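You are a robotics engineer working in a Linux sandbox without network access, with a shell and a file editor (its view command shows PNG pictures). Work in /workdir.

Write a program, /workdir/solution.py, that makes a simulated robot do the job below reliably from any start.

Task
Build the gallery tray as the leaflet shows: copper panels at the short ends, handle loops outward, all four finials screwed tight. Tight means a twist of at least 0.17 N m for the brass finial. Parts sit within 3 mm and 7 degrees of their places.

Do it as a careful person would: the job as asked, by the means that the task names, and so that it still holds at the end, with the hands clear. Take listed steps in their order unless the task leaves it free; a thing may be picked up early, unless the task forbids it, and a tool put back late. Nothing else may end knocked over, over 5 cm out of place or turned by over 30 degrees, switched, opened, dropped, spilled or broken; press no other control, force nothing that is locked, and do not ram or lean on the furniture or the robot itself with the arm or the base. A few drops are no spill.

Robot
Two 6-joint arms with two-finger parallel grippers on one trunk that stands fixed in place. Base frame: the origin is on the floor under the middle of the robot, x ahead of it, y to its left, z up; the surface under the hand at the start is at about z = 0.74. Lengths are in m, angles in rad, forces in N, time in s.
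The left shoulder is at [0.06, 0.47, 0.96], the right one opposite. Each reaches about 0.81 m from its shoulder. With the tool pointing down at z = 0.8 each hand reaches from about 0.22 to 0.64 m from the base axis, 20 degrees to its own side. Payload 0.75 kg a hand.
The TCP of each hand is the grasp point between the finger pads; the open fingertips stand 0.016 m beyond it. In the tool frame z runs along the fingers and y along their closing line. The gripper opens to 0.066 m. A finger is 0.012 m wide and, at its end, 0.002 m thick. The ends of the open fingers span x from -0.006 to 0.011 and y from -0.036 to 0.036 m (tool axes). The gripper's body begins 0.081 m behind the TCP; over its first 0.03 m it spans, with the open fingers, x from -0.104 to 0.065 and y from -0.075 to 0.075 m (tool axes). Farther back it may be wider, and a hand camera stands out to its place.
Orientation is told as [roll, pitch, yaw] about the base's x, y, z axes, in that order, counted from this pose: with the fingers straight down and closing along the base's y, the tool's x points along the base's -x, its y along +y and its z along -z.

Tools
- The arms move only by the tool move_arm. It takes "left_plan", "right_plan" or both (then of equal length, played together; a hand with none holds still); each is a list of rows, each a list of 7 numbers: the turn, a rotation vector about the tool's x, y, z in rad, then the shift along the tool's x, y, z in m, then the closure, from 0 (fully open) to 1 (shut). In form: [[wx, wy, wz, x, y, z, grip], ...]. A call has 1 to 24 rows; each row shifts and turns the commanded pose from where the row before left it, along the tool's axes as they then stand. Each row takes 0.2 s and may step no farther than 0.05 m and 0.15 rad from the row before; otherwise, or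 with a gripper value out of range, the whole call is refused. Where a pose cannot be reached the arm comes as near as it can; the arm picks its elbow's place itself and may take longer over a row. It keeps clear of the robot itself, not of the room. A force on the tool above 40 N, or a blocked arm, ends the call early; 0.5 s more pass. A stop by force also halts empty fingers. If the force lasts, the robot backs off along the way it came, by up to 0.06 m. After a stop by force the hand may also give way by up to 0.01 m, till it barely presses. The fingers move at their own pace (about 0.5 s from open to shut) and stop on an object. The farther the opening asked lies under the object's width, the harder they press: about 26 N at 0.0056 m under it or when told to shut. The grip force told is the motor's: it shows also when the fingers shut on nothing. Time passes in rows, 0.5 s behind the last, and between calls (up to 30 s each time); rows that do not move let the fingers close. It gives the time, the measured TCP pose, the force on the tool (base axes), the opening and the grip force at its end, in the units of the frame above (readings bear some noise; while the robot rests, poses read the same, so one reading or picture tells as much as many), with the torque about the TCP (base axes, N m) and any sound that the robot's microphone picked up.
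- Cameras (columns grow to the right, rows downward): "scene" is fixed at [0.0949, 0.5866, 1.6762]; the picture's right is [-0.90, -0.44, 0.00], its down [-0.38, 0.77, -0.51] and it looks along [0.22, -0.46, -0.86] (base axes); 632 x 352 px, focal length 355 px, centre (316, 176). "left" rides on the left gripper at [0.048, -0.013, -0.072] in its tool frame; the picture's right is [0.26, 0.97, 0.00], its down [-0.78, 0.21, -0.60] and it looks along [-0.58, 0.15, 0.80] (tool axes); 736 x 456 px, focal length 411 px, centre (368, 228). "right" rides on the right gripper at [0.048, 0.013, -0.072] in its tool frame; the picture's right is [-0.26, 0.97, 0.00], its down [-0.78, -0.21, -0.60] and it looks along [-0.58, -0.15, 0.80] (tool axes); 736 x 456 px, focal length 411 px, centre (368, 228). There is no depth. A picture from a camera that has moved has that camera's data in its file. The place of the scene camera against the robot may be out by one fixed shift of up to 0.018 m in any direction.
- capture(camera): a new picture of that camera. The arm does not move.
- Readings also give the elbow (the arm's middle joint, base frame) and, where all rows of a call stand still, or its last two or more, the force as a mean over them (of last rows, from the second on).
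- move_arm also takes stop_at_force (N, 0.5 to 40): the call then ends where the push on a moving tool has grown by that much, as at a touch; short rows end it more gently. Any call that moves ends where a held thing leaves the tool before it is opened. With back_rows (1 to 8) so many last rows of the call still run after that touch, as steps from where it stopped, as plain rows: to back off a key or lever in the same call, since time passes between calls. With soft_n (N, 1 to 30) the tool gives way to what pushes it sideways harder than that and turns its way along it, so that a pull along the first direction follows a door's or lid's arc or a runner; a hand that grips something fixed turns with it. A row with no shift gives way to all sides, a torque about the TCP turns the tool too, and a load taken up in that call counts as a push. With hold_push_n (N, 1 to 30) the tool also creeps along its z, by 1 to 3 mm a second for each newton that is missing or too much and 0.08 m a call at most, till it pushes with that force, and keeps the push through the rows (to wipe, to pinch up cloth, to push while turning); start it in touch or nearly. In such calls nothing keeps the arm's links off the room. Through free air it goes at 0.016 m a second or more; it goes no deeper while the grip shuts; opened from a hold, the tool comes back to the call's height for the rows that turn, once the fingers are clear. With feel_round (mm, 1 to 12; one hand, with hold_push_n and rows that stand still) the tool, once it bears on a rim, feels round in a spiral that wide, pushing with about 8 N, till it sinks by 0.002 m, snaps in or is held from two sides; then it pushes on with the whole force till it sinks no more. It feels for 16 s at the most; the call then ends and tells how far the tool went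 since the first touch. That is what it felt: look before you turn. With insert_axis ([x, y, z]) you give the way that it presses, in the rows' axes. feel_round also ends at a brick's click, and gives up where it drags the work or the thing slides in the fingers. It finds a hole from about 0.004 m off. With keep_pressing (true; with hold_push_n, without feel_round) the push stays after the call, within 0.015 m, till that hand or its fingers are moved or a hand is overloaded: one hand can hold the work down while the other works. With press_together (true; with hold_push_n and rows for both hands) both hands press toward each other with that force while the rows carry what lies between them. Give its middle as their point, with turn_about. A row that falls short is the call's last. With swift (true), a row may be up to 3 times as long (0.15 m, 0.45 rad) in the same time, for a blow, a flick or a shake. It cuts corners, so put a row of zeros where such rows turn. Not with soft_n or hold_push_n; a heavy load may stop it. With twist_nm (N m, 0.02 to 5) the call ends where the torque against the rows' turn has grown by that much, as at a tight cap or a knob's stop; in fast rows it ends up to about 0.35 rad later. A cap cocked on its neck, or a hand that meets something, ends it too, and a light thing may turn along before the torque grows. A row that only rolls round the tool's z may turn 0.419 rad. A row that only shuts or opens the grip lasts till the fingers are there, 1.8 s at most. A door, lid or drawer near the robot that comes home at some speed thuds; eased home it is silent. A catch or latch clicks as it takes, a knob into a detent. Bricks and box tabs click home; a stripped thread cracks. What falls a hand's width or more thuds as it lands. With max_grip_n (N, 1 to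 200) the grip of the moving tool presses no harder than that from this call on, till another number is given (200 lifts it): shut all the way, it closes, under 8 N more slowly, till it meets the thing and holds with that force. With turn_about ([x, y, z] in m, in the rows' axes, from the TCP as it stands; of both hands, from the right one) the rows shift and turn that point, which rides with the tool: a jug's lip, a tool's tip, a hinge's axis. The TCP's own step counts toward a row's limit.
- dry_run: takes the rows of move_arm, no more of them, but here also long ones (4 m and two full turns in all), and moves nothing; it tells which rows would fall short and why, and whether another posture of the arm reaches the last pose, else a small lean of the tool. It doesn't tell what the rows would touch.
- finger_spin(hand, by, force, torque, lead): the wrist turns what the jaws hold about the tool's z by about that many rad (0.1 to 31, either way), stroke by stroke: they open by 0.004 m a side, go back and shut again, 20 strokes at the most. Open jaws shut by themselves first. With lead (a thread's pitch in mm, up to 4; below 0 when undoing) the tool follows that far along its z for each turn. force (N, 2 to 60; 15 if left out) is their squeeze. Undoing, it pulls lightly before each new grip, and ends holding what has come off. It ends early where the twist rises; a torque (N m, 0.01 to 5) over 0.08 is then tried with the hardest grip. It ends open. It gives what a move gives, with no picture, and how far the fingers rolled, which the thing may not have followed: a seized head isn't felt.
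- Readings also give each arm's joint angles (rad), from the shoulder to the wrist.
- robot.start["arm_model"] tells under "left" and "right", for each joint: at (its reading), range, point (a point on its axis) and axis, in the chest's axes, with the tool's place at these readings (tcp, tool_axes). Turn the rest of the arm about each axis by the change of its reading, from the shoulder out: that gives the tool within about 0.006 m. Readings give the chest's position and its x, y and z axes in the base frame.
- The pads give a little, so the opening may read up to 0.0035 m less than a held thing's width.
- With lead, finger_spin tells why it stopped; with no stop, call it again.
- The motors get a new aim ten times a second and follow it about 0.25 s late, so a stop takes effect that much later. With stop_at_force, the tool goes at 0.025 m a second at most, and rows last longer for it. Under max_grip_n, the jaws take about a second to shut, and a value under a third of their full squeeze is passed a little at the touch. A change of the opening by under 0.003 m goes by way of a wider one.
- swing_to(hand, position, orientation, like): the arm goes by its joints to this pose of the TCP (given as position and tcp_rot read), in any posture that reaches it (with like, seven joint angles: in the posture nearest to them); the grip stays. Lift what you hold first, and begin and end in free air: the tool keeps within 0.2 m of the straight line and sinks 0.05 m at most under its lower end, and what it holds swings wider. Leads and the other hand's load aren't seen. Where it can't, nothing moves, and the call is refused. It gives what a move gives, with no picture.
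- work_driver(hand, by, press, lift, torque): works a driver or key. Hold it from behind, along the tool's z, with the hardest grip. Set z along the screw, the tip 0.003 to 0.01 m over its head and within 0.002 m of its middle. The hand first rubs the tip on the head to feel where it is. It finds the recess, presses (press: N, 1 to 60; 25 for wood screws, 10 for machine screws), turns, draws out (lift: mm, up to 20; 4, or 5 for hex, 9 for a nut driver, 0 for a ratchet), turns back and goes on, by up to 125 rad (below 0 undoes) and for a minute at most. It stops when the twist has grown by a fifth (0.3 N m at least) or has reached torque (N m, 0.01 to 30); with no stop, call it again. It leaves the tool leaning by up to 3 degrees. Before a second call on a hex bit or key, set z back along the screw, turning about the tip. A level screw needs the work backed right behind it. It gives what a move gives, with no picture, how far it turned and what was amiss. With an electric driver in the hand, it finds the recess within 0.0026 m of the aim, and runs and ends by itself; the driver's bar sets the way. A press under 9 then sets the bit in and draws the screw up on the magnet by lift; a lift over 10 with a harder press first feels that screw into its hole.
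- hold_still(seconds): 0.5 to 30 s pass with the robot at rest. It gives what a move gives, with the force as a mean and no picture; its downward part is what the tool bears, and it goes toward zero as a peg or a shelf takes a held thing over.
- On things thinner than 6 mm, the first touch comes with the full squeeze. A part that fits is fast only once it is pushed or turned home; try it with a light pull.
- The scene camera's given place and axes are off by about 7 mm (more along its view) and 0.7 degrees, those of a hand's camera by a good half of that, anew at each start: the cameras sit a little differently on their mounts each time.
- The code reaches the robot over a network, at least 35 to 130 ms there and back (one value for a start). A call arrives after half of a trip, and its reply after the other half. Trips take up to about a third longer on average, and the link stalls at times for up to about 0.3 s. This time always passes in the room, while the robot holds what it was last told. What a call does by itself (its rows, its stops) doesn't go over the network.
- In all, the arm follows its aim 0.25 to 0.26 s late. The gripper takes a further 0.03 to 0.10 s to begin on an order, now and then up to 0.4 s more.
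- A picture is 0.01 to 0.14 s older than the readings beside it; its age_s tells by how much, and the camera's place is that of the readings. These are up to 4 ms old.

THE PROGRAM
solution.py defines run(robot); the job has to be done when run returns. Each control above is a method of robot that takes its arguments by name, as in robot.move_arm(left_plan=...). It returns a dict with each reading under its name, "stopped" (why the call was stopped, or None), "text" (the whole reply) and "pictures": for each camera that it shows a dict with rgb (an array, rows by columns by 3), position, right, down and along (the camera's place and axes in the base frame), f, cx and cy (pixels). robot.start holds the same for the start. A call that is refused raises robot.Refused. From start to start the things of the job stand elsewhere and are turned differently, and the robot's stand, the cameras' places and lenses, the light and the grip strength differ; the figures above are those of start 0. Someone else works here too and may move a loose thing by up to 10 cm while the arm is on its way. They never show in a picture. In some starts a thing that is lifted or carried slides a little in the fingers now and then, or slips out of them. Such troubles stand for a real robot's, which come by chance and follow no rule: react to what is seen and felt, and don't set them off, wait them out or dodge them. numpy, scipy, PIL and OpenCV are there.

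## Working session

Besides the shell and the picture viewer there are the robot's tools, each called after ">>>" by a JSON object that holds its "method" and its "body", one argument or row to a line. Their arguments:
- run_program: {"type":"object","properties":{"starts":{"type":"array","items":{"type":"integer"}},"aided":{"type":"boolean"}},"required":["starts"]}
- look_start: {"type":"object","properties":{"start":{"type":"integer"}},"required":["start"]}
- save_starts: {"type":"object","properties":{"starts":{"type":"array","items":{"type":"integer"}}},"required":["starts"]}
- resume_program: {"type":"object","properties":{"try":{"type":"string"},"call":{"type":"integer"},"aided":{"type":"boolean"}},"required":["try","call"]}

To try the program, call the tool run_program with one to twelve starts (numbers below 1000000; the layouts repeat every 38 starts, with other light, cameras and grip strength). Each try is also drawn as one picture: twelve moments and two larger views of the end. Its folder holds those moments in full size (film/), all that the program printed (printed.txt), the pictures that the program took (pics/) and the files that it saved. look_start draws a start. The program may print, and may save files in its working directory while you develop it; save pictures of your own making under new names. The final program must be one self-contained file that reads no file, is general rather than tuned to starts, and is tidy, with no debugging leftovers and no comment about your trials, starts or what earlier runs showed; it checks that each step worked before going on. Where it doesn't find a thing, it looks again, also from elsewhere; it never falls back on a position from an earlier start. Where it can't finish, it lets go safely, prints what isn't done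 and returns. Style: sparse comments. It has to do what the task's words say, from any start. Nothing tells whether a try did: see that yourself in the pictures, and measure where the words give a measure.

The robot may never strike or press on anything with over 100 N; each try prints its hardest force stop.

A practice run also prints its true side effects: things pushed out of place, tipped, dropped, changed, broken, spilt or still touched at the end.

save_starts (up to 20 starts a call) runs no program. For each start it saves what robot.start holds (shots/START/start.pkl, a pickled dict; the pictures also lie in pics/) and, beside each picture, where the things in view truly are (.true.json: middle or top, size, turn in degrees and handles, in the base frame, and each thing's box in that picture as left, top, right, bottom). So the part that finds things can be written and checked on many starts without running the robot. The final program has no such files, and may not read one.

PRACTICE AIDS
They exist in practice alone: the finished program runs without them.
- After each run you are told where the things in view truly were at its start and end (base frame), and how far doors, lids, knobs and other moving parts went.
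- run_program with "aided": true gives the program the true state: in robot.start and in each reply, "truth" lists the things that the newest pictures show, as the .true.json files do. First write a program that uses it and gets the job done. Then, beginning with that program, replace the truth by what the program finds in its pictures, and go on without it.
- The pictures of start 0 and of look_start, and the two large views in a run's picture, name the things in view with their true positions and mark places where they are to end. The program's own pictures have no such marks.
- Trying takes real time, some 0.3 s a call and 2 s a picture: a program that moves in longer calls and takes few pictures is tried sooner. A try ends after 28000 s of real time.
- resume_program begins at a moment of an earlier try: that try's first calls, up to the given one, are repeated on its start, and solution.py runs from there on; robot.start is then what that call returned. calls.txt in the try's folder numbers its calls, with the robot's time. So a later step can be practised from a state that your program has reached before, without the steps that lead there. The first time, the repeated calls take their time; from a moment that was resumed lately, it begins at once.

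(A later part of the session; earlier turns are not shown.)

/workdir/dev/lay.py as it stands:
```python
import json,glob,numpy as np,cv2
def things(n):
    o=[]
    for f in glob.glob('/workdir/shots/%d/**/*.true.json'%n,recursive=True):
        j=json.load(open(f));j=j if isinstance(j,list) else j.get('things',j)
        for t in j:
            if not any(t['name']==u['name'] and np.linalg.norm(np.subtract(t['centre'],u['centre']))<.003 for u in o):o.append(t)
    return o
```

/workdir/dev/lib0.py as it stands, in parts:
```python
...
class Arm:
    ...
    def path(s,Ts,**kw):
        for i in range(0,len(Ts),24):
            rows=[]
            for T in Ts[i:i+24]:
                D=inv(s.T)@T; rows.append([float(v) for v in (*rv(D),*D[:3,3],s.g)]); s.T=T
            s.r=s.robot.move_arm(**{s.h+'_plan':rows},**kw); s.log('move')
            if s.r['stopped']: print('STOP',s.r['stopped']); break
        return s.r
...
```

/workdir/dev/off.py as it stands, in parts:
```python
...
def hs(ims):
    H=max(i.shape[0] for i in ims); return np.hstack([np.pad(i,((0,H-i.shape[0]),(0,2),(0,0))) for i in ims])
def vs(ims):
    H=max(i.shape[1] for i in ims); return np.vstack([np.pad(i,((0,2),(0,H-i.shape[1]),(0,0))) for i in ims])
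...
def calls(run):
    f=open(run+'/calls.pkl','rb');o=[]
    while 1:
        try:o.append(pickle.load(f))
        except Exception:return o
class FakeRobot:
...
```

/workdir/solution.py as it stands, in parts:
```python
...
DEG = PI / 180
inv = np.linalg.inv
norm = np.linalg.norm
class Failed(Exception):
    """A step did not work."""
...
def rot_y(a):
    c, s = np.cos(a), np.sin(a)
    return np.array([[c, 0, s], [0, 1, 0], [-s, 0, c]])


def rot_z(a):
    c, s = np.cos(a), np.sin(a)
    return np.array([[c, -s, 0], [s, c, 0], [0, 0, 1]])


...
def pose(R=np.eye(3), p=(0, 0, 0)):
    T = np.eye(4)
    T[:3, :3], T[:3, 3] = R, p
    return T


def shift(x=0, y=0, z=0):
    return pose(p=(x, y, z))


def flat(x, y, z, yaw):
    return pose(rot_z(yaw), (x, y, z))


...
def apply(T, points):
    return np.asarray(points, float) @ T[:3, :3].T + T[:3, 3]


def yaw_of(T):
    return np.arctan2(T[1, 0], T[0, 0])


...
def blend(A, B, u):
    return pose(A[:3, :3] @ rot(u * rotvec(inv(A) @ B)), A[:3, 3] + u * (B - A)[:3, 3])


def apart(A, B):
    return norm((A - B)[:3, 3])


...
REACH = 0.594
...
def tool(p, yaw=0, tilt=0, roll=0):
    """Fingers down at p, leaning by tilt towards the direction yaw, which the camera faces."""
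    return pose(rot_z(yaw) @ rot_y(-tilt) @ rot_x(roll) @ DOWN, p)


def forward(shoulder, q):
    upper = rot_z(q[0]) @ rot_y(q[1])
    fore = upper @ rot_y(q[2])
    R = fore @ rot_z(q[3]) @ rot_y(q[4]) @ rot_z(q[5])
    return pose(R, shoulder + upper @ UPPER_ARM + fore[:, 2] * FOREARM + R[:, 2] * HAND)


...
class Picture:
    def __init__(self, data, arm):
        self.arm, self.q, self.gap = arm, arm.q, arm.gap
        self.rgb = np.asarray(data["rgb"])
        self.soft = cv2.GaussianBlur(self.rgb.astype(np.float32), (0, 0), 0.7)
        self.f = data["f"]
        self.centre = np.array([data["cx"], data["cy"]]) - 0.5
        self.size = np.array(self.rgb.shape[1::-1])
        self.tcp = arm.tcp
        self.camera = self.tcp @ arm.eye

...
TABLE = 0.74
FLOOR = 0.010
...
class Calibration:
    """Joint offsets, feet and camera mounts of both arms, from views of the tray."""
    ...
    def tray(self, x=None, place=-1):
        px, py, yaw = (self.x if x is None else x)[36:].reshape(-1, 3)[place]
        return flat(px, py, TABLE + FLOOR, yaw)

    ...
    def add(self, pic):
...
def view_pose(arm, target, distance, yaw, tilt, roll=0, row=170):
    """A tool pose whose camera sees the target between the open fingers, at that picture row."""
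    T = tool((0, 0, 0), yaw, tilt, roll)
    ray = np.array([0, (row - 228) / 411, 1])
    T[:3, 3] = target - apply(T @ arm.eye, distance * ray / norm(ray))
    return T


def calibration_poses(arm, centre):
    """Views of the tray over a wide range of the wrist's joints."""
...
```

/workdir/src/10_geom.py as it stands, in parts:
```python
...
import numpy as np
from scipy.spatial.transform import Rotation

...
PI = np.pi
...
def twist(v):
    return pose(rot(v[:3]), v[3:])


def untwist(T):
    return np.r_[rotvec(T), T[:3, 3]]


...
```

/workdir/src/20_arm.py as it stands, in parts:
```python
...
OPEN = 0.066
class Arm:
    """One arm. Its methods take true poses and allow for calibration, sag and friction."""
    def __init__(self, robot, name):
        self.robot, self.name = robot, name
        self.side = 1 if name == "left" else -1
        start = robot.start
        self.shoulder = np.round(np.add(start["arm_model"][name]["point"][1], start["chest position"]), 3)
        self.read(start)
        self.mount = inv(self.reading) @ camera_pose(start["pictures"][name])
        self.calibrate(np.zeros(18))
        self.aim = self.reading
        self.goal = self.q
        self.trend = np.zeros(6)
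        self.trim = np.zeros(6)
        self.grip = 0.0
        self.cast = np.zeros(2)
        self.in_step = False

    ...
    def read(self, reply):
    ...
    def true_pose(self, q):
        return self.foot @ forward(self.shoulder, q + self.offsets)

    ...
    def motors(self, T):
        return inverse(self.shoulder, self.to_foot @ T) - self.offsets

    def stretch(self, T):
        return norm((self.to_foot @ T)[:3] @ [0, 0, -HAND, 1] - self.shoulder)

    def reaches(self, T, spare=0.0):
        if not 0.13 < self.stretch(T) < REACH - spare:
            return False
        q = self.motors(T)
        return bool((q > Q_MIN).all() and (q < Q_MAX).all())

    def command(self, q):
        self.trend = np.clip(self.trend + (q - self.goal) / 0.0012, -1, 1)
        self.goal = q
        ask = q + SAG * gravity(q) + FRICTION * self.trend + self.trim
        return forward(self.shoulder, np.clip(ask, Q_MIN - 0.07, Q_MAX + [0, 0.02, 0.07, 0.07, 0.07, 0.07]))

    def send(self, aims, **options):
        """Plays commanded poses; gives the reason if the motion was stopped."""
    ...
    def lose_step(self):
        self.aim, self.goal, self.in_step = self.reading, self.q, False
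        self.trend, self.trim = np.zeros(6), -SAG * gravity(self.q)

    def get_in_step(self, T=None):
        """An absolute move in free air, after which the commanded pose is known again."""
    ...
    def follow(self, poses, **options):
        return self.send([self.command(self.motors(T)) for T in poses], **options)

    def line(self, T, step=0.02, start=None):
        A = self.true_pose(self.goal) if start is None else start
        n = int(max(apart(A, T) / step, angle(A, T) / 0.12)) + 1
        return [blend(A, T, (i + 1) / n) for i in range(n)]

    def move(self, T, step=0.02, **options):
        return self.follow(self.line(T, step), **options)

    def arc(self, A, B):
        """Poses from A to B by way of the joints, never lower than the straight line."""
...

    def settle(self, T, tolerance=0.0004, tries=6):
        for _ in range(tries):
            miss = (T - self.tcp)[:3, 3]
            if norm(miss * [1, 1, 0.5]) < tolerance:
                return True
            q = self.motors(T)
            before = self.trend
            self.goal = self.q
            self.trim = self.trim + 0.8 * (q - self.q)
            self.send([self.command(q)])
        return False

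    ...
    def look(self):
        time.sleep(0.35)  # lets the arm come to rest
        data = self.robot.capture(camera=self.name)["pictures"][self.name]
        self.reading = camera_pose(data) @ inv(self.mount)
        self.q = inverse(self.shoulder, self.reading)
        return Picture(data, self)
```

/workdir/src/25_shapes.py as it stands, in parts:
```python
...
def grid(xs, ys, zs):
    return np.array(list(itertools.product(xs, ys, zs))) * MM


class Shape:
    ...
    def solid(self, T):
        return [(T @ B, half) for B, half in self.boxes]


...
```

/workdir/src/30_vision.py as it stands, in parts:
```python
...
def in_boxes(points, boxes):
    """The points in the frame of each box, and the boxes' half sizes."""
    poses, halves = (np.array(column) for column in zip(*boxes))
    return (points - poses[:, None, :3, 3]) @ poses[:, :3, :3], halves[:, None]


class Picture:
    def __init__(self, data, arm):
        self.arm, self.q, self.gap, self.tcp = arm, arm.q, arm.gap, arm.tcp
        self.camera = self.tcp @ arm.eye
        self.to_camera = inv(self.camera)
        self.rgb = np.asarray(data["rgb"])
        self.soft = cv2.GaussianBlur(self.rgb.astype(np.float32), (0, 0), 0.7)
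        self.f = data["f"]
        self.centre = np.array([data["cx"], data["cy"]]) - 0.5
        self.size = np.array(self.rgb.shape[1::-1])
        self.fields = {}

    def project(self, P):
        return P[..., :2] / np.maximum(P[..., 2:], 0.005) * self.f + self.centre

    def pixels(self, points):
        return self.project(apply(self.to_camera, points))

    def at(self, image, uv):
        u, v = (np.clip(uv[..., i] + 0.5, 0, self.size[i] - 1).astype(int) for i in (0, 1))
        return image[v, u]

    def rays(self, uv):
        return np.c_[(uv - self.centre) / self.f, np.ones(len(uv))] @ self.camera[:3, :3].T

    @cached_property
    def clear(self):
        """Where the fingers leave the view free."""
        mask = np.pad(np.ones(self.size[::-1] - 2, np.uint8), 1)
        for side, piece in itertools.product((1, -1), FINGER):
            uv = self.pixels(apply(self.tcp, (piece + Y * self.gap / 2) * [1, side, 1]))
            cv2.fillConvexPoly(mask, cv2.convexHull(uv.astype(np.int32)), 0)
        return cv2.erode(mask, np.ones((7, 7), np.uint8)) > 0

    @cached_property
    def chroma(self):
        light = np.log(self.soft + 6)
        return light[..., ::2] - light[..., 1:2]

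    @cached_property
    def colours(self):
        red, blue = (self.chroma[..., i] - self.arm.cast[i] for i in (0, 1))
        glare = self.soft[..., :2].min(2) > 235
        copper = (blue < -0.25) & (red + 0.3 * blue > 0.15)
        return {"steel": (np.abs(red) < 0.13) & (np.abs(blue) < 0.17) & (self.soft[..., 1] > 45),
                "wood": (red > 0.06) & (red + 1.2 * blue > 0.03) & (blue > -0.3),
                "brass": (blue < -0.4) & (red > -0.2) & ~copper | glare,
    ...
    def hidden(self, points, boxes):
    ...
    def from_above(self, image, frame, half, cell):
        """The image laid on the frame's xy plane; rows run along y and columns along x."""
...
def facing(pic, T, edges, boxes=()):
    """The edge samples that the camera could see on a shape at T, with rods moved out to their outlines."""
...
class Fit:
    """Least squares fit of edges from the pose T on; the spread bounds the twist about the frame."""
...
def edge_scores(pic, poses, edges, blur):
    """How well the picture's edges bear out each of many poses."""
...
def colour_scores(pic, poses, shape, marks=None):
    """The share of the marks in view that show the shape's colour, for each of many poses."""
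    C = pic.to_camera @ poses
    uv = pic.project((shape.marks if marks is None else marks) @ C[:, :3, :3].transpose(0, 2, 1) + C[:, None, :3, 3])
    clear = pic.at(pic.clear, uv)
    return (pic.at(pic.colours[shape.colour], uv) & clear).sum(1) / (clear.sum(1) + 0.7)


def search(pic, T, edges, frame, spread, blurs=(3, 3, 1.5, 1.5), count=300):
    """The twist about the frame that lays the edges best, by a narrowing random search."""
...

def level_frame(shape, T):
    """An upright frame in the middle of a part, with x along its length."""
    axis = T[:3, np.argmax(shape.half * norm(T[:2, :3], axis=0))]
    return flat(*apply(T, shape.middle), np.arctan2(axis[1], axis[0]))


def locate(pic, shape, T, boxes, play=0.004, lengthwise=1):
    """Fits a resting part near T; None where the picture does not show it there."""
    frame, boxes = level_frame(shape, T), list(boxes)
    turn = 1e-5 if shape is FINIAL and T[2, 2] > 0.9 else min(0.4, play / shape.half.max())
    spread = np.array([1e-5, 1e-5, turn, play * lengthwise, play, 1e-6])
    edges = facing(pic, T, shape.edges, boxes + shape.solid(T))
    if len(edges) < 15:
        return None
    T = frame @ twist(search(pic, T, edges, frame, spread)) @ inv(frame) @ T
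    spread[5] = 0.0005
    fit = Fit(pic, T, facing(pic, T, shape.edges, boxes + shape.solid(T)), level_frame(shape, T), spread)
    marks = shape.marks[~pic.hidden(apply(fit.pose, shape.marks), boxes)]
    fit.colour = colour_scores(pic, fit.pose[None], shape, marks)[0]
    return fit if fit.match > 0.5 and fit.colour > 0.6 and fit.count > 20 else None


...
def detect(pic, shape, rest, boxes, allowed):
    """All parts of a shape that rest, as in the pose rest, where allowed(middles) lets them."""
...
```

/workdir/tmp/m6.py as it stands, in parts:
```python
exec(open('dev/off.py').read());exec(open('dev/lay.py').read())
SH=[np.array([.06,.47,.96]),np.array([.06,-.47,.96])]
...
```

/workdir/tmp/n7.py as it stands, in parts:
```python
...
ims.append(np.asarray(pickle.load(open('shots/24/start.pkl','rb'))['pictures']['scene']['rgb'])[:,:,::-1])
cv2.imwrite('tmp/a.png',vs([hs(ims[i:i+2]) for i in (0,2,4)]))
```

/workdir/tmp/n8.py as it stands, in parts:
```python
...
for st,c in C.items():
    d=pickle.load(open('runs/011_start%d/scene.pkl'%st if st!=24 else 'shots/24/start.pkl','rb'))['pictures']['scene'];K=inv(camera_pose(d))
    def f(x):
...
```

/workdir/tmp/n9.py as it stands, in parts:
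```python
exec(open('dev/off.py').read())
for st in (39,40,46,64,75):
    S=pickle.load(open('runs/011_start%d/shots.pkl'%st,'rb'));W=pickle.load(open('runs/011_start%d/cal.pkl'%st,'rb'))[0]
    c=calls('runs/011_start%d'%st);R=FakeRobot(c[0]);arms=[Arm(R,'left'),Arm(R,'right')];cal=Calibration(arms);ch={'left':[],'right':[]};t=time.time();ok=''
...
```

```bash
cd /workdir; python3 - <<'E'
s=open('src/20_arm.py').read()
s=s.replace("        self.cast = np.zeros(2)\n","        self.part, self.hold = None, None\n").replace("            before = self.trend\n","")
open('src/20_arm.py','w').write(s)
s=open('src/30_vision.py').read()
a=s.index("    @cached_property\n    def chroma");b=s.index("    @cached_property\n    def thin_edges")
s=s[:a]+'''    @cached_property
    def colours(self):
        light = np.log(self.soft + 6)
        red, blue = (light[..., i] - light[..., 1] for i in (0, 2))
        grey = (np.abs(red) < 0.13) & (np.abs(blue + 0.06) < 0.19)
        glare = self.soft[..., :2].min(2) > 235
        copper = (blue < -0.25) & (red + 0.3 * blue > 0.12)
        return {"steel": grey & (self.soft[..., 1] > 45),
                "paper": grey & (self.soft[..., 1] > 120),
                "wood": (red > 0.06) & (red + 1.2 * blue > 0) & (blue > -0.3),
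                "brass": (blue < -0.4) & (red > -0.2) & ~copper | glare,
                "copper": copper}

'''+s[b:]
s=s.replace('''        self.arm, self.q, self.gap, self.tcp = arm, arm.q, arm.gap, arm.tcp
        self.camera = self.tcp @ arm.eye
        self.to_camera = inv(self.camera)
''','''        self.arm, self.q, self.gap = arm, arm.q, arm.gap
''').replace('''        self.fields = {}
''','''        self.fields = {}
        self.place()

    def place(self):
        self.tcp = self.arm.true_pose(self.q)
        self.camera = self.tcp @ self.arm.eye
        self.to_camera = inv(self.camera)
''')
open('src/30_vision.py','w').write(s)
E
cat > src/45_scene.py <<'E'


# ---------------------------------------------------------------- what stands where

def slot(x, y, z, yaw=0):
    return flat(x * MM, y * MM, z * MM, yaw * DEG)


# The places in the tray's frame, in the leaflet's order.
SLOTS = {POST: [slot(x, y, 0) for x, y in STUDS],
         BRASS: [slot(x, y, 0) for x in (-62.5, 62.5) for y in (-62.5, 62.5)],
         COPPER: [slot(x, 0, 0, 90) for x in (-125, 125)],
         RAIL: [slot(0, y, 40) for y in (-62.5, 62.5)],
         HANDLE: [slot(125 * s, 0, 40, -90 * s) for s in (1, -1)],
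         FINIAL: [slot(x, y, 53) for x, y in STUDS if x]}
PANELS = BRASS, COPPER
IN_RACK = shift(z=TABLE + 0.012)
PLATFORM = [box(300, 700, 0, 836, -120), box(100, 100, 0, 870, 65, 470), box(100, 100, 0, 870, 65, -470)]


def leaflet_box(T, width=210):
    return T @ pose(rot_y(30 * DEG)) @ shift(0.1, 0, 0.1), np.array([100, width, 200]) * MM


def find_leaflet(pics, tray):
    """The middle of the leaflet's lower edge: behind it the pictures show paper, before it none."""
    cell, half, middle = 0.005, np.array([0.2, 0.55]), tray[:2, 3] + [0.3, 0]
    paper, seen = (sum(pic.from_above((pic.clear & (pic.colours["paper"] | all_)).astype(np.float32),
                                      shift(*middle, TABLE), half, cell) for pic in pics) for all_ in (False, True))
    share = (paper - 0.4 * seen) / (seen + 0.3)
    cells, found = grid(range(-260, 261, 5), range(-260, 261, 5), [0])[:, [1, 0, 2]], []
    for yaw in np.arange(-40, 41, 2) * DEG:
        x, y, _ = (cells @ rot_z(yaw)).T.reshape(3, 105, 105)
        stamp = (np.abs(x) < 0.025) * (np.abs(y) < 0.245) * np.where((x > 0) & (np.abs(y) < 0.21), 1.0, -1.0)
        _, score, _, where = cv2.minMaxLoc(cv2.filter2D(share, -1, stamp, borderType=cv2.BORDER_CONSTANT))
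        found.append((score / np.abs(stamp).sum(), flat(*(middle - half + np.array(where) * cell), TABLE, yaw)))
    score, T = max(found, key=lambda f: f[0])
    return T if score > 0.17 else None


def clearance(points, radii, boxes):
    """The smallest gap between some balls and some boxes, up to 3 cm."""
    if not boxes:
        return 0.03
    middle = (points.max(0) + points.min(0)) / 2
    local, half = in_boxes(middle[None], boxes)
    near = norm(np.maximum(np.abs(local) - half, 0), axis=2)[:, 0] < (norm(points - middle, axis=1) + radii).max() + 0.03
    if not near.any():
        return 0.03
    local, half = in_boxes(points, list(itertools.compress(boxes, near)))
    return min(0.03, (norm(np.maximum(np.abs(local) - half, 0), axis=2) - radii).min())


def support(pics, shape, T):
    """How well all pictures agree that a part stands at T."""
    edges, score, weight = shape.edges[shape.edges[:, 12] == 0], 0, 0.5
    for pic in pics:
        seen = pic.at(pic.clear, pic.pixels(apply(T, shape.marks))).mean() ** 2 * min(1, 0.3 / apart(pic.camera, T)) ** 2
        if seen > 0.1:
            colour = colour_scores(pic, T[None], shape)[0]
            score += seen * colour * (colour + edge_scores(pic, T[None], edges, 1.5)[0])
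            weight += seen
    return score / weight


class Part:
    def __init__(self, shape, T):
        self.shape, self.pose, self.slot = shape, T, None

    @property
    def middle(self):
        return apply(self.pose, self.shape.middle)


class Scene:
    def __init__(self, tray):
        self.tray, self.parts, self.rack = tray, [], []
        self.leaflet = leaflet_box(shift(tray[0, 3] + 0.18, 0, TABLE), 700)

    def boxes(self, *without):
        parts = [b for part in self.parts if part not in without for b in part.shape.solid(part.pose)]
        return [self.leaflet] + self.rack + parts + (TRAY not in without) * TRAY.solid(self.tray)

    def loose(self, shape):
        return [part for part in self.parts if part.shape is shape and part.slot is None]

    def missing(self, shape):
        return len(SLOTS[shape]) - sum(part.shape is shape for part in self.parts)

    def open_slots(self, shape):
        return [S for S in SLOTS[shape] if not any(part.slot is S for part in self.parts)]

    def over_tray(self, points):
        return (np.abs(apply(inv(self.tray), points)[..., :2]) < TRAY.half[:2]).all(-1)

    def riders(self):
        return [part for part in self.parts if self.over_tray(part.middle)]

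    def move_tray(self, T):
        for part in self.riders():
            part.pose = T @ inv(self.tray) @ part.pose
        self.tray = T

    def gather(self, pics, sightings):
        """Adds the missing parts from sightings (shape, fit), the best borne out first."""
        rated = [(support(pics, shape, fit.pose) + fit.match * fit.seen / 2, shape, fit.pose) for shape, fit in sightings]
        for score, shape, T in sorted(rated, key=lambda r: -r[0]):
            inside = apply(T, np.vstack([shape.marks, shape.edges[::4, :3]]))
            if score > 0.7 and self.missing(shape) and clearance(inside, 0, self.boxes(TRAY)[len(self.rack) + 1:]) > 0.001:
                self.parts.append(Part(shape, T))
                self.parts[-1].score = score  # DEV

    def sight(self, pic, shape, rest):
        def allowed(middles):
            return (self.over_tray(middles) == on_tray) & ~pic.hidden(middles, [self.leaflet])

        on_tray = abs(apply(rest, shape.corners)[:, 2].min() - TABLE - FLOOR) < 0.001
        return [(shape, fit) for fit in detect(pic, shape, rest, self.boxes(), allowed)]

    def find_rack(self):
        panels = [part.pose for part in self.parts if part.shape in PANELS]
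        if panels:
            T = panels[0]
            x, y, _ = apply(inv(T), [P[:3, 3] for P in panels]).T / MM
            self.rack = [(T @ B, half) for B, half in [box(36, np.ptp(y) / 2 + 20, -12, 10, x.mean(), y.mean())]]
E
cat > src/50_plan.py <<'E'


# ---------------------------------------------------------------- planning

TRAVEL_HEIGHT = TABLE + 0.105


def hand_balls(gap, side):
    """Balls that fill the hand, in the tool frame: centres and radii."""
    finger = [(x, 15.5, z, 12) for x in (-2, 12) for z in (-38, -52, -66)]
    for u, v in itertools.product(np.linspace(0, 1, 10) ** 1.3, np.linspace(0, 1, 5)):
        tip, root = np.array([8 - 9.5 * v, 1, 15.7, 1.1]), np.array([8 - 33 * v, 11.5 + 3 * v, -29 - 11 * v, 9.5])
        finger.append(tip + u * (root - tip))
    body = [(x, y, -87, 16) for x in (-26, -10, 6) for y in np.linspace(-62, 62, 7)]
    body += [(x, 0, -118, 27) for x in (-95, -65, -35)] + [(0, 0, z, 45) for z in (-140, -190)]
    body += [(53, -15 * side, -80, 12), (40, -15 * side, -100, 12)]
    balls = np.vstack([(np.array(finger) + [0, gap / 2 / MM, 0, 0]) * [1, s, 1, 1] for s in (1, -1)] + [body]) * MM
    return balls[:, :3], balls[:, 3]


class Grip:
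    """The ways to hold a shape across its y: the fingertips end at the height tip. It enters its place at entry."""

    def __init__(self, width, spare, tip, offsets, tilts, entry, play):
        self.width, self.opening, self.entry, self.play = width * MM, (width + 2 * spare) * MM, entry * MM, play * MM
        self.balls = {side: [np.concatenate(column) for column in zip(hand_balls(self.opening, side),
                                                                      hand_balls(self.width, side))] for side in (1, -1)}
        self.poses, self.tilts, self.costs = [], [], []
        for x, tilt in itertools.product(offsets, tilts):
            c, s = np.cos(tilt * DEG), abs(np.sin(tilt * DEG))
            self.poses.append(tool(np.array([x, 0, tip + 5.25 * s + 4 * c]) * MM, 0, tilt * DEG)
                              @ shift(-0.00325 * min(1, 3 * s), 0, -0.0125))
            self.tilts.append(tilt)
            self.costs.append((tilt / 35) ** 2 + (x / 40) ** 2)


PANEL_GRIP = Grip(3, 9, 19, (-30, -15, 0, 15, 30), (-20, -10, 0, 10, 20, 30, 40), 40, 0.5)
GRIPS = {POST: Grip(20, 8, 20, [0], (-45, -30, -20, -10, 0, 10, 20, 30, 38, 45), 65, 0.9),
         BRASS: PANEL_GRIP, COPPER: PANEL_GRIP,
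         RAIL: Grip(22, 7, 1.5, range(-120, 121, 20), (-20, 0, 15, 30, 45), 25, 0.9),
         HANDLE: Grip(24, 6, 4, (-15, 0, 15), (-20, -10, 0, 10, 20, 30, 40), 16, 0.7),
         FINIAL: Grip(24, 7, 3.5, [0], (-45, -30, -15, 0, 15, 30, 45, 55), 12, 0.6)}
TABLE_TOP = box(1000, 1000, 0, TABLE / MM - 3)


def hover(T, drop):
    """The pose over T at which a thing that hangs down by drop passes over everything."""
    return shift(z=max(0.02, TRAVEL_HEIGHT + drop - T[2, 3])) @ T


def pose_cost(arm, T, balls, boxes):
    """How awkward a pose of the hand is; infinite if it is out of reach or too close to something."""
    if not arm.reaches(T):
        return np.inf
    (centres, radii), q = balls, arm.motors(T)
    room = clearance(apply(T, centres), radii, boxes)
    own = clearance(apply(forward(arm.shoulder, q), centres), radii, PLATFORM)
    if min(room, own, clearance(apply(T, centres), radii - 0.01, PLATFORM), clearance(apply(T, centres), radii, [TABLE_TOP])) < 0.002:
        return np.inf
    cramped = sum(max(0, 1 - gap / 0.01) ** 2 for gap in (room, own))
    return 3 * cramped + max(0, (arm.stretch(T) - 0.55) / 0.03) ** 2 + 0.3 * q[3] ** 2 + (q[5] / 3) ** 4 + 0.05 / q[4] ** 2


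def grip_costs(arms, shape, T, boxes, upright=False):
    """The cost of each arm, grip and like pose for a part at T."""
    grip = GRIPS[shape]
    costs = np.full((len(arms), len(grip.poses), len(shape.alike)), np.inf)
    low = apply(T, shape.corners)[:, 2].min()
    for (j, G), (k, S) in itertools.product(enumerate(grip.poses), enumerate(shape.alike)):
        H = T @ S @ G
        if H[2, 2] < -0.55 and abs(H[2, 1]) < 0.3 and not (upright and grip.tilts[j]):
            for i, arm in enumerate(arms):
                if arm.reaches(hover(H, H[2, 3] - low)):
                    costs[i, j, k] = grip.costs[j] / 2 + pose_cost(arm, H, grip.balls[arm.side], boxes)
    return costs


class Move:
    """The best way to carry a part, given the costs of taking it and of setting it down at the pose to."""

    def __init__(self, arms, part, take, give, to, slot=None):
        total = take.min(2) + give.min(2)
        i, j = np.unravel_index(total.argmin(), total.shape)
        self.cost, self.arm, self.part, self.slot = total[i, j], arms[i], part, slot
        self.grasp = GRIPS[part.shape].poses[j]
        self.turn, self.to = part.shape.alike[take[i, j].argmin()], to @ part.shape.alike[give[i, j].argmin()]


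def view_of(arms, point, boxes, distance=0.28, row=130, headings=(0, 30, -30, 60, -60, 90, -90)):
    """An arm and a pose from which its camera looks down on a point, or None."""
    options = []
    for arm, turn, tilt in itertools.product(arms, headings, range(-20, 41, 10)):
        heading = np.arctan2(*(point - arm.shoulder)[1::-1])
        T = view_pose(arm, point, distance, heading + turn * DEG, tilt * DEG, row=row)
        if T[2, 3] > TRAVEL_HEIGHT + 0.03 and arm.reaches(T, 0.01):
            centres, radii = hand_balls(OPEN, arm.side)
            options.append((abs(tilt) / 10 + abs(turn) / 60 + pose_cost(arm, T, (centres, radii + 0.015), boxes), arm, T))
    cost, arm, T = min(options, key=lambda o: o[0], default=(np.inf, None, None))
    return (arm, T) if cost < np.inf else None
E
cat > src/60_job.py <<'E'


# ---------------------------------------------------------------- getting about and looking

def parked(arm):
    return tool((0.32, 0.48 * arm.side, 0.95))


class Workplace:
    def __init__(self, robot):
        self.robot = robot
        self.arms = [Arm(robot, "left"), Arm(robot, "right")]
        self.scene = None
        self.busy = None

    def rise(self, arm):
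        """Straight up till the hand and its load are over everything, drawing in where the reach ends."""
        T = arm.true_pose(arm.goal)
        low = apply(T @ arm.hold, arm.part.shape.corners)[:, 2].min() if arm.part else T[2, 3] - 0.02
        if low < TRAVEL_HEIGHT - 0.005:
            top = hover(T, T[2, 3] - low)
            while arm.stretch(top) > REACH:
                top = shift(*0.01 * (arm.shoulder - top[:3, 3])[:2]) @ top
            if arm.follow(arm.line(blend(T, top, 0.4), 0.01) + arm.line(top, 0.02, blend(T, top, 0.4))):
                raise Failed("the arm was stopped on its way up")
        if not arm.in_step:
            arm.get_in_step()

    def travel(self, arm, T):
        if self.busy not in (None, arm):
            self.travel(self.busy, parked(self.busy))
        self.busy = arm
        self.rise(arm)
        A = arm.true_pose(arm.goal)
        centres, radii = hand_balls(OPEN, arm.side)
        if arm.part:
            load = apply(arm.hold, arm.part.shape.corners)
            centres, radii = np.vstack([centres, load]), np.r_[radii, np.zeros(len(load))]
        boxes = PLATFORM + (self.scene.boxes(arm.part) if self.scene else [])
        middle, ways = arm.true_pose((arm.motors(A) + arm.motors(T)) / 2), [arm.arc(A, T)]
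        for inward, up in itertools.product((0, 0.15, 0.3), (0.03, 0.08)):
            via = shift(*inward * (arm.shoulder - middle[:3, 3])[:2], max(A[2, 3], T[2, 3]) - middle[2, 3] + up) @ middle
            if arm.reaches(via):
                ways.append(arm.arc(A, via) + arm.arc(via, T))
        way = max(ways, key=lambda w: min(0.02, *[clearance(apply(P, centres), radii, boxes) for P in w]) - 1e-4 * len(w))
        if arm.follow(way):
            raise Failed("the arm was stopped on its way")

    def look_at(self, point, arms=None, **options):
        view = view_of(arms or self.arms, np.array(point), self.scene.boxes(), **options)
        if view:
            self.travel(*view)
            return view[0].look()

    def calibrate(self):
        for arm in self.arms:
            arm.get_in_step(parked(arm))
        calibration, pics = Calibration(self.arms), []
        for arm in self.arms:
            for dx, dy in (0, 0), (0.04, -0.08), (0.04, 0.08), (-0.05, -0.08), (-0.05, 0.08), (0, -0.16), (0, 0.16):
                centre = calibration.tray()[:3, 3] if calibration.views else np.array([0.42, 0, TABLE])
                self.travel(arm, view_pose(arm, centre + [dx, dy, 0], 0.33, -arm.side * 70 * DEG, 20 * DEG, row=140))
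                if calibration.add(arm.look()):
                    break
            else:
                raise Failed("the tray was not found")
            for T in calibration_poses(arm, calibration.tray()[:3, 3]):
                self.travel(arm, T)
                pics.append(arm.look())
                calibration.add(pics[-1])
        log('calibrated', len(calibration.views), calibration.cost, calibration.x[36:] * 1e3, calibration.x[:6] * 1e3, calibration.x[18:24] * 1e3)
        for pic in pics:
            pic.place()
        self.scene = Scene(calibration.tray())
        self.calx = calibration.x  # DEV
        return pics

    def sweep(self, points):
        """Pictures that together show the table round all these points."""
        pics, square = [], grid((-55, 55), (-55, 55), [0])
        for point in points:
            if not any(norm(pic.camera[:3, 3] - point) < 0.36 and pic.at(pic.clear, pic.pixels(point + square)).all()
                       for pic in pics):
                pic = self.look_at(point)
                if pic:
                    pics.append(pic)
                    yield pic

    def table_points(self):
        rows = [grid((-170, -50, 70, 190)[::1 - 2 * (i % 2)], [y], [10]) for i, y in enumerate(range(-480, 481, 120))]
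        return [p for p in np.vstack(rows) + self.scene.tray[:3, 3] if not self.scene.over_tray(p)]

    def survey(self):
        pics = self.calibrate()
        scene = self.scene
        pics += filter(None, [self.look_at(scene.tray[:3, 3] + [0.22, y, 0], self.arms[1:], distance=0.4) for y in (0.1, -0.1)])
        leaflet = find_leaflet(pics, scene.tray)
        if leaflet is not None:
            scene.leaflet = leaflet_box(leaflet)
        close = list(self.sweep(self.table_points()))
        scene.gather(pics + close, [s for pic in close for shape in SLOTS
                                    for s in scene.sight(pic, shape, IN_RACK if shape in PANELS else shift(z=TABLE))])
        scene.find_rack()
        log('leaflet', None if leaflet is None else (leaflet[:2, 3] * 1e3, yaw_of(leaflet) / DEG), len(close), {s.name: scene.missing(s) for s in SLOTS})
        pickle.dump(dict(tray=scene.tray, leaflet=scene.leaflet, rack=scene.rack, x=self.calx, parts=[(p.shape.name, p.pose, p.score) for p in scene.parts]), open('scene.pkl', 'wb'))  # DEV
E
cat > dev/hooks.py <<'E'

# ---- dev hooks
import pickle, os, time, copy, sys
np.set_printoptions(precision=1, suppress=True, linewidth=200)
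_LOGF = open('log.txt', 'a', buffering=1)
CALLS = []; NOW = [0, 0]
def log(*a): print('[%d %ds p%d]' % (len(CALLS), NOW[0], NOW[1] - 1), *[('%.3g' % v if isinstance(v, (float, np.floating)) else v) for v in a], file=_LOGF)
class Rec:
    def __init__(s, robot):
        s._r = robot; s.start = robot.start; s.Refused = robot.Refused; s.f = open('calls.pkl', 'wb'); s.n = 0
        pickle.dump(robot.start, s.f)
    def __getattr__(s, k):
        def f(**kw):
            try: r = getattr(s._r, k)(**kw)
            except s.Refused as e:
                pickle.dump((k, kw, str(e)), s.f); s.f.flush(); log('REFUSED', k, e); raise
            c = dict(r); c['pictures'] = {n: {a: b for a, b in p.items() if a != 'rgb'} for n, p in r['pictures'].items()}
            CALLS.append(k); pickle.dump((k, kw, c), s.f); s.f.flush(); NOW[0] = r.get('time') or NOW[0]
            if r.get('truth'): s.truth = r['truth']
            ex = {a: b for a, b in c.items() if not a.startswith(('left_', 'right_', 'chest', 'left joints', 'right joints')) and a not in ('pictures', 'truth', 'text', 'time', 'taken') and b}
            if ex: log('  reply', k, ex)
            return r
        return f
_SHOTF = open('shots.pkl', 'wb'); _look = Arm.look
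def _shot(arm):
    p = _look(arm); NOW[1] += 1
    pickle.dump(dict(tag=sys._getframe(1).f_code.co_name, h=arm.name, call=len(CALLS), camera=p.camera, tcp=p.tcp, gap=p.gap, q=p.q, hold=arm.hold, held=arm.part and arm.part.shape.name, truth=arm.robot.__dict__.get('truth'),
                     scene=JOB and JOB[0].scene and (JOB[0].scene.tray, [(q.shape.name, q.pose, q.slot is not None) for q in JOB[0].scene.parts if q is not arm.part])), _SHOTF); _SHOTF.flush(); return p
Arm.look = _shot
JOB = []; _init = Workplace.__init__
def _init2(self, robot): JOB.append(self); _init(self, Rec(robot))
Workplace.__init__ = _init2
E
cat > dev/e10.py <<'E'
def run(robot):
    w=Workplace(robot);w.survey();print({s.name: w.scene.missing(s) for s in SLOTS if w.scene.missing(s)})
E
cat src/*.py dev/hooks.py dev/e10.py > solution.py; python3 -m py_compile solution.py; df -h /workdir | tail -1; du -sh runs; head -12 runs/011_start39/calls.txt; ls runs/011_start39/pics | head -12
```

```text
/dev/vda        252G  2.7G   79G   4% /
990M	runs
1 2.0 s swing_to
2 3.7 s swing_to
3 6.5 s move_arm
4 6.9 s capture
5 8.8 s move_arm
6 9.2 s capture
7 11.3 s move_arm
8 11.7 s capture
9 13.2 s move_arm
10 13.6 s capture
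11 16.5 s move_arm
12 16.9 s capture
000_left.json
000_left.png
000_right.json
000_right.png
000_scene.json
000_scene.png
005_left.json
005_left.png
007_left.json
007_left.png
009_left.json
009_left.png
```

>>> {"method": "run_program", "body": {
  "starts": [0]
}}

```text
start 0: the program ran to its end; ended at 142 s after 90 calls; force stops 0; side effects: none; picture: runs/013_start0/film.png
truly, at the start (base frame, m): oblong tray middle [0.436, 0.055, 0.777], turned 93.0 degrees; grooved post middle [0.286, 0.37, 0.76], turned -118.0 degrees; grooved post middle [0.399, 0.339, 0.76], turned -22.0 degrees; grooved post middle [0.605, 0.304, 0.76], turned -97.0 degrees; grooved post middle [0.28, 0.508, 0.76], turned 172.0 degrees; grooved post middle [0.549, 0.269, 0.76], turned 44.0 degrees; grooved post middle [0.356, 0.259, 0.76], turned 82.0 degrees; brass panel middle [0.501, 0.503, 0.772], turned -3.0 degrees; brass panel middle [0.497, 0.431, 0.772], turned -3.0 degrees; brass panel middle [0.495, 0.395, 0.772], turned -3.0 degrees; brass panel middle [0.491, 0.323, 0.772], turned -3.0 degrees; copper panel middle [0.499, 0.467, 0.772], turned -3.0 degrees; copper panel middle [0.493, 0.359, 0.772], turned -3.0 degrees; wooden rail middle [0.26, -0.014, 0.744], turned -90.0 degrees; wooden rail middle [0.581, 0.008, 0.744], turned -93.0 degrees; loop handle middle [0.373, -0.195, 0.752], turned 161.0 degrees
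truly, at the end (base frame, m): oblong tray middle [0.436, 0.055, 0.777], turned 93.0 degrees; grooved post middle [0.399, 0.339, 0.76], turned -22.0 degrees; grooved post middle [0.605, 0.304, 0.76], turned -97.0 degrees; grooved post middle [0.28, 0.508, 0.76], turned 172.0 degrees; grooved post middle [0.549, 0.269, 0.76], turned 44.0 degrees; grooved post middle [0.356, 0.259, 0.76], turned 82.0 degrees; brass panel middle [0.501, 0.503, 0.772], turned -3.0 degrees; brass panel middle [0.497, 0.431, 0.772], turned -3.0 degrees; brass panel middle [0.495, 0.395, 0.772], turned -3.0 degrees; brass panel middle [0.491, 0.323, 0.772], turned -3.0 degrees; copper panel middle [0.499, 0.467, 0.772], turned -3.0 degrees; copper panel middle [0.493, 0.359, 0.772], turned -3.0 degrees; wooden rail middle [0.26, -0.014, 0.744], turned -90.0 degrees; wooden rail middle [0.581, 0.008, 0.744], turned -93.0 degrees; loop handle middle [0.373, -0.195, 0.752], turned 161.0 degrees; loop handle middle [0.333, -0.371, 0.752], turned -107.0 degrees
{}
```

```bash
cd /workdir; cat runs/013_start0/log.txt; ls runs/013_start0/pics | sed -n '7,10p'; cat >> dev/off.py <<'E'
SH={s.name:s for s in SLOTS}
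def shots(run):
    f=open(run+'/shots.pkl','rb');o=[]
    while 1:
        try:o.append(pickle.load(f))
        except Exception:break
    F=sorted([g for g in glob.glob(run+'/pics/*.png') if 'scene' not in g and int(os.path.basename(g).split('_')[0])],key=lambda g:int(os.path.basename(g).split('_')[0]))
    for s,g in zip(o,F[-len(o):] if len(F)>len(o)+1 else F): s['file']=g
    return o
def log(*a): print(*a)
def load(run):
    d=pickle.load(open(run+'/scene.pkl','rb'));R=FakeRobot(pickle.load(open(run+'/calls.pkl','rb')));arms=[Arm(R,'left'),Arm(R,'right')]
    for i,a in enumerate(arms): a.calibrate(d['x'][18*i:18*i+18])
    sc=Scene(d['tray']);sc.leaflet=d['leaflet'];sc.rack=d['rack']
    for n,T,s in d['parts']: sc.parts.append(Part(SH[n],T));sc.parts[-1].score=s
    return arms,sc
def top(sc,truth=(),k=400):
    im=np.full((int(.7*k),int(1.4*k),3),255,np.uint8);px=lambda P:np.c_[(.7-P[:,1])*k,(.82-P[:,0])*k].astype(np.int32);C=grid(*[(-1000,1000)]*3)
    def bx(b,col): cv2.polylines(im,[cv2.convexHull(px(apply(b[0],C*b[1])))],True,col,1)
    for b in PLATFORM+sc.rack+TRAY.solid(sc.tray): bx(b,(90,90,90))
    T,h=sc.leaflet;cv2.polylines(im,[px(apply(T,[(-.1,h[1],-.1),(-.1,-h[1],-.1),(-.1,-h[1],.2),(-.1,h[1],.2)]))],True,(200,0,200),1)
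    for p in sc.parts:
        for b in p.shape.solid(p.pose): bx(b,{'steel':(255,0,0),'brass':(0,160,200),'copper':(0,0,255),'wood':(0,60,100)}[p.shape.colour])
        cv2.putText(im,'%.1f'%getattr(p,'score',0),tuple(px(p.middle[None])[0]+[5,-3]),0,.3,(0,0,0),1)
    for t in truth: cv2.circle(im,tuple(px(np.array([t['centre']]))[0]),2,(0,200,0),-1)
    return im
E
cat > dev/sv.py <<'E'
exec(open('dev/off.py').read());exec(open('dev/lay.py').read())
ims=[]
for r in sys.argv[1:]:
    n=int(r.split('start')[1])
    if not os.path.exists(r+'/scene.pkl'): print(r,'NO SCENE');continue
    arms,sc=load(r);tr=things(n%38);g=sc.tray[:3,3]-tr[0]['centre'];bad=[]
    for t in tr[1:]:
        d=min([norm((p.middle-g-t['centre'])[:2]) for p in sc.parts if p.shape.name in t['name']],default=9)
        if d>.006: bad.append((t['name'],t['centre'],round(d*1e3)))
    print(n,n%38,'missing',{s.name:sc.missing(s) for s in SLOTS if sc.missing(s)},'min score',[round(min([p.score for p in sc.parts if p.shape is s],default=0),2).__float__() for s in SLOTS],bad)
    ims.append(top(sc,tr,360));cv2.putText(ims[-1],'%d (%d)'%(n,n%38),(5,15),0,.5,(0,0,0),1)
cv2.imwrite('tmp/a.png',vs([hs(ims[i:i+3]) for i in range(0,len(ims),3)]))
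E
export OMP_NUM_THREADS=1; rm -f tmp/a.png; python3 dev/sv.py runs/013_start0
```

```text
[39 67s p17] calibrated 18 32.1 [ 438.2   56.3 1619.6] [ -1.7   7.7  -2.3   1.1 -11.3  38.2] [-19.3  -5.1  -2.8  48.4   6.7  22.2]
[90 141s p41] leaflet (array([678.2,  61.3]), np.float64(10.0)) 22 {'post': 0, 'brass panel': 0, 'copper panel': 0, 'rail': 0, 'handle': 0, 'finial': 0}
005_left.json
005_left.png
007_left.json
007_left.png
0 0 missing {} min score [1.25, 1.58, 1.35, 1.26, 1.44, 1.68] []
```

View /workdir/tmp/a.png

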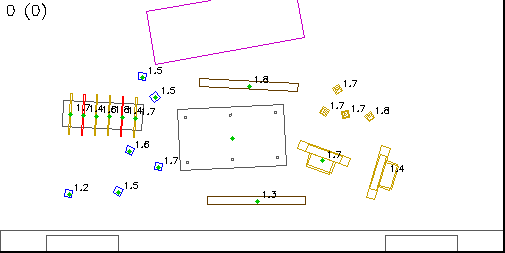

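```bash
cd /workdir; python3 - <<'E'
s=open('src/20_arm.py').read()
a=s.index("    def settle");b=s.index("    def look")
s=s[:a]+'''    def settle(self, T, play=0.001, points=np.zeros((1, 3)), tries=5):
        """Trims the command till points that ride with the tool are within play of where T puts them."""
        for _ in range(tries):
            if norm((apply(T, points) - apply(self.tcp, points)) * [1, 1, 0.3], axis=1).max() < play:
                break
            q = self.motors(T)
            self.goal = self.q
            self.trim = self.trim + 0.8 * (q - self.q)
            self.send([self.command(q)])
            log('    settle', (self.tcp - T)[:3, 3] * 1e3, (self.q - q) * 1e3)

    def spread(self, gap):
        """Sets the opening for the next move."""
        self.grip = float(np.clip(1 - gap / OPEN, 0, 1))

    def fingers(self, gap, **options):
        self.spread(gap)
        return self.send([self.aim], **options)

'''+s[b:]
open('src/20_arm.py','w').write(s)
s=open('src/30_vision.py').read()
s=s.replace('''def level_frame(shape, T):''','''def refit(pic, T, edges, frame, spread):
    """A fit from T itself, unless a search round it finds a clearly better one."""
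    edges = edges[pic.at(pic.clear, pic.pixels(apply(T, edges[:, :3])))]
    near = Fit(pic, T, edges, frame, spread)
    if len(edges) < 15:
        return near
    far = Fit(pic, T, edges, frame, spread, x=search(pic, T, edges, frame, spread))
    return far if far.count > 1.08 * near.count + 2 else near


def level_frame(shape, T):''')
s=s.replace('''    T = frame @ twist(search(pic, T, edges, frame, spread)) @ inv(frame) @ T
    spread[5] = 0.0005
    fit = Fit(pic, T, facing(pic, T, shape.edges, boxes + shape.solid(T)), level_frame(shape, T), spread)
''','''    starts = T, frame @ twist(search(pic, T, edges, frame, spread)) @ inv(frame) @ T
    spread[5] = 0.0005
    near, far = (Fit(pic, S, facing(pic, S, shape.edges, boxes + shape.solid(S)), level_frame(shape, S), spread)
                 for S in starts)
    fit = far if far.count > 1.04 * near.count + 2 else near
''')
open('src/30_vision.py','w').write(s)
E
cat > src/70_build.py <<'E'


# ---------------------------------------------------------------- handling the parts

class Lost(Failed):
    """A part is no longer where it was."""


class Handler(Workplace):
    def see_tray(self, pic, near):
        """Refits the tray; tells whether the picture pins it down at the pose near."""
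        scene, arm = self.scene, pic.arm
        boxes = scene.boxes(arm.part) + (arm.part.shape.solid(pic.tcp @ arm.hold) if arm.part else [])
        T = flat(*scene.tray[:2, 3], TABLE + FLOOR, yaw_of(scene.tray))
        frame = pose(T[:3, :3], [*near[:2, 3], TABLE + FLOOR])
        fit = refit(pic, T, facing(pic, scene.tray, TRAY.edges, boxes), frame, np.array([1, 1, 15, 2.5, 2.5, 0.5]) * MM)
        log('    tray', fit.count, fit.match, fit.x * 1e3, fit.doubt * 1e3)
        if fit.count < 40 or fit.match < 0.55:
            return False
        scene.move_tray(fit.pose)
        return fit.doubt[3:5].max() < 0.0004

    def see_load(self, pic):
        """Refits the held part, which can only have slid or turned between the pads."""
        arm, shape = pic.arm, pic.arm.part.shape
        edges = np.vstack([shape.edges, shape.flowers]) if shape in PANELS else shape.edges
        T = pic.tcp @ arm.hold
        fit = refit(pic, T, facing(pic, T, edges, shape.solid(T)), pic.tcp @ shift(z=0.01),
                    np.array([10, 60, 15, 2.5, 0.4, 2]) * MM)
        log('    load', fit.count, fit.match, fit.x * 1e3, fit.doubt * 1e3)
        if fit.match > 0.4:
            arm.hold = inv(pic.tcp) @ fit.pose
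        return fit.match > 0.4

    def see_part(self, pic, part, play):
        fit = locate(pic, part.shape, part.pose, self.scene.boxes(part), play)
        log('    part', *((fit.count, fit.match, fit.colour, untwist(inv(part.pose) @ fit.pose) * 1e3) if fit else ['none']))
        if fit:
            part.pose = fit.pose
        return bool(fit)

    def check_grip(self, arm):
        width = GRIPS[arm.part.shape].width
        if not max(0.001, width - 0.0035) < arm.gap < width + 0.002:
            raise Lost(f"the {arm.part.shape.name} is not in the fingers")

    def take(self, move):
        arm, part, grip = move.arm, move.part, GRIPS[move.part.shape]

        def grasp():
            return part.pose @ move.turn @ move.grasp

        self.rise(arm)
        arm.spread(OPEN)
        self.travel(arm, hover(grasp(), 0.02))
        if not self.see_part(arm.look(), part, 0.004):
            raise Lost(f"the {part.shape.name} is not where it was")
        over = shift(z=apply(part.pose, part.shape.corners)[:, 2].max() + 0.024 - grasp()[2, 3])
        arm.spread(grip.opening)
        arm.move(over @ grasp())
        self.see_part(arm.look(), part, 0.002)
        arm.move(over @ grasp())
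        arm.settle(over @ grasp(), 0.0012)
        arm.move(grasp(), 0.006)
        arm.settle(grasp(), 0.0008, tries=3)
        log('    at grasp', untwist(inv(grasp()) @ arm.tcp) * 1e3)
        arm.fingers(0)
        planned = inv(move.turn @ move.grasp)
        arm.part, arm.hold = part, twist(untwist(inv(arm.tcp) @ grasp()) * [0, 1, 0, 1, 0, 1]) @ planned
        log('    gap', arm.gap * 1e3, untwist(inv(grasp()) @ arm.tcp) * 1e3)
        self.check_grip(arm)
        self.rise(arm)
        self.check_grip(arm)

    def height_over(self, arm, to):
        middle = arm.part.shape.middle
        return (apply(arm.tcp @ arm.hold, middle) - apply(to, middle))[2]

    def enter(self, arm, seat, entry):
        """Lines the held part up with its seat on the tray and starts it there; tells whether it went in."""
        shape = arm.part.shape

        def goal(height):
            return shift(z=height) @ self.scene.tray @ seat @ inv(arm.hold)

        def entered():
            height = self.height_over(arm, self.scene.tray @ seat)
            log('    probe', (height - entry) * 1e3, (arm.tcp - goal(0))[:2, 3] * 1e3, arm.force)
            return height < entry - 0.004

        arm.move(goal(entry + 0.006), 0.01)
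        pic = arm.look()
        self.see_load(pic)
        self.see_tray(pic, goal(0))
        arm.move(goal(entry + 0.004))
        log('    before', (arm.tcp - goal(entry + 0.004))[:3, 3] * 1e3)
        arm.settle(goal(entry + 0.004), GRIPS[shape].play, apply(arm.hold, shape.corners))
        deep = goal(entry - 0.01)
        arm.move(deep, 0.003)
        if entered() or shape is FINIAL:
            return True
        for radius in (0.0015, 0.003):
            arm.follow([shift(*rot_z(a) @ X * radius) @ deep for a in np.linspace(0, 2 * PI, 11)] + [deep])
            if entered():
                return True
        return False

    def give(self, move):
        arm, part, scene = move.arm, move.part, self.scene
        seat = inv(scene.tray) @ move.to
        T = move.to @ inv(arm.hold)
        self.travel(arm, hover(T, T[2, 3] - apply(move.to, part.shape.corners)[:, 2].min()))
        self.check_grip(arm)
        pic = arm.look()
        self.see_load(pic)
        to = move.to
        if move.slot is not None or part.shape in PANELS:
            self.see_tray(pic, to)
            entry = GRIPS[part.shape].entry - 0.0175 * (part.shape is POST and abs(seat[0, 3]) < 0.01)
            if not any(self.enter(arm, seat, entry) for _ in range(3)):
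                raise Failed(f"the {part.shape.name} does not go in")
            to = scene.tray @ seat
            if part.shape is FINIAL:
                return self.screw(move)
        arm.move(shift(z=-0.002) @ to @ inv(arm.hold), 0.006)
        log('    seated', self.height_over(arm, to) * 1e3, (arm.tcp @ arm.hold - to)[:2, 3] * 1e3, arm.force)
        self.see_load(arm.look())
        part.pose, part.slot, arm.part = to, move.slot, None
        arm.fingers(GRIPS[part.shape].opening)
        self.rise(arm)
        arm.fingers(OPEN)
        pic = arm.look()
        self.see_tray(pic, to)
        keep = part.pose
        self.see_part(pic, part, 0.002)
        part.pose = keep

    def screw(self, move):
        arm, part = move.arm, move.part
        to = self.scene.tray @ move.slot
        for k in range(6):
            arm.read(self.robot.finger_spin(hand=arm.name, by=12.0, torque=0.25, lead=1.0))
            log('    spin', re.sub(r'(left|right|chest)[ _][a-z_ ]+: .*\n?', '', arm.reply['text']), (arm.tcp - to)[:3, 3] * 1e3, arm.q, arm.gap)
            pic = arm.look()
            self.see_tray(pic, to)
            to = self.scene.tray @ move.slot
            T = shift(z=0.005) @ to
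            fit = refit(pic, T, facing(pic, T, FINIAL.edges, FINIAL.solid(T)), T, np.array([5, 5, .01, 1, 1, 4]) * MM)
            log('    finial', fit.match, (fit.pose - to)[:3, 3] * 1e3)
            if arm.reply['stopped']:
                break
        arm.lose_step()
        arm.spread(0.04)
        part.pose, part.slot, arm.part = to, move.slot, None
        self.rise(arm)


class Builder(Handler):
    def direct(self, shape):
        scene = self.scene
        takes = [(part, grip_costs(self.arms, shape, part.pose, scene.boxes(part))) for part in scene.loose(shape)]
        gives = [(S, grip_costs(self.arms, shape, scene.tray @ S, scene.boxes(), shape is FINIAL))
                 for S in scene.open_slots(shape)]
        moves = [[Move(self.arms, part, take, give, scene.tray @ S, S) for S, give in gives] for part, take in takes]
        rows, columns = linear_sum_assignment([[min(move.cost, 100) for move in row] for row in moves])
        return min((moves[i][j] for i, j in zip(rows, columns)), key=lambda move: move.cost)
E
sed -i 's/^from scipy.spatial.transform import Rotation/from scipy.optimize import linear_sum_assignment\nfrom scipy.spatial.transform import Rotation/' src/10_geom.py
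sed -i 's/^import pickle, os, time, copy, sys/import pickle, os, time, copy, sys, re/' dev/hooks.py
cat > tmp/p1.py <<'E'
exec(open('dev/off.py').read())
arms,sc=load(sys.argv[1]);b=Builder.__new__(Builder);b.arms,b.scene=arms,sc
for sh in SLOTS:
    while sc.loose(sh):
        t=time.time();m=b.direct(sh);G=GRIPS[sh];j=[g is m.grasp for g in G.poses].index(True)
        print(sh.name,round(m.cost,1),m.arm.name,m.part.middle,m.to[:3,3],G.tilts[j],round(m.grasp[0,3]*1e3),round(time.time()-t,1));m.part.pose,m.part.slot=m.to,m.slot
E
export OMP_NUM_THREADS=1; python3 tmp/p1.py runs/013_start0
```

```text
post 0.3 left [0.55 0.27 0.76] [0.49 0.18 0.75] 0 0 0.2
post 0.4 left [0.36 0.26 0.76] [0.38 0.05 0.75] 0 0 0.2
post 0.5 left [0.29 0.37 0.76] [0.37 0.18 0.75] -10 4 0.1
post 1.0 left [0.28 0.51 0.76] [0.5  0.06 0.75] -20 7 0.1
post 1.3 left [0.61 0.31 0.76] [ 0.38 -0.07  0.75] 20 -1 0.1
post 4.6 left [0.4  0.34 0.76] [ 0.51 -0.07  0.75] 45 -7 0.0
brass panel 0.2 left [0.5  0.43 0.77] [0.37 0.12 0.75] 0 0 0.2
brass panel 0.3 left [0.5  0.5  0.77] [0.5  0.12 0.75] 0 0 0.1
brass panel 0.3 left [0.5  0.4  0.77] [ 0.38 -0.01  0.75] 10 -1 0.1
brass panel 2.6 left [0.49 0.32 0.77] [ 0.5  -0.    0.75] 30 -3 0.0
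copper panel 0.2 left [0.5  0.47 0.77] [0.43 0.18 0.75] 0 0 0.1
copper panel inf left [0.5  0.36 0.77] [ 0.44 -0.07  0.75] -20 -23 0.0
rail 0.6 left [ 0.26 -0.01  0.74] [0.38 0.05 0.79] 0 -20 0.2
rail 7.0 right [0.58 0.01 0.74] [0.5  0.06 0.79] 45 -87 0.1
handle 0.5 right [ 0.38 -0.19  0.75] [ 0.44 -0.07  0.79] -10 4 0.0
handle inf left [ 0.34 -0.37  0.75] [0.43 0.18 0.79] -20 -8 0.0
finial 1.4 right [ 0.51 -0.2   0.75] [ 0.38 -0.07  0.8 ] 0 0 0.3
finial inf left [ 0.5  -0.33  0.75] [ 0.51 -0.07  0.8 ] -45 11 0.2
finial inf left [ 0.5  -0.26  0.75] [0.49 0.18 0.8 ] -45 11 0.2
finial inf left [ 0.57 -0.24  0.75] [0.37 0.18 0.8 ] -45 11 0.1
```

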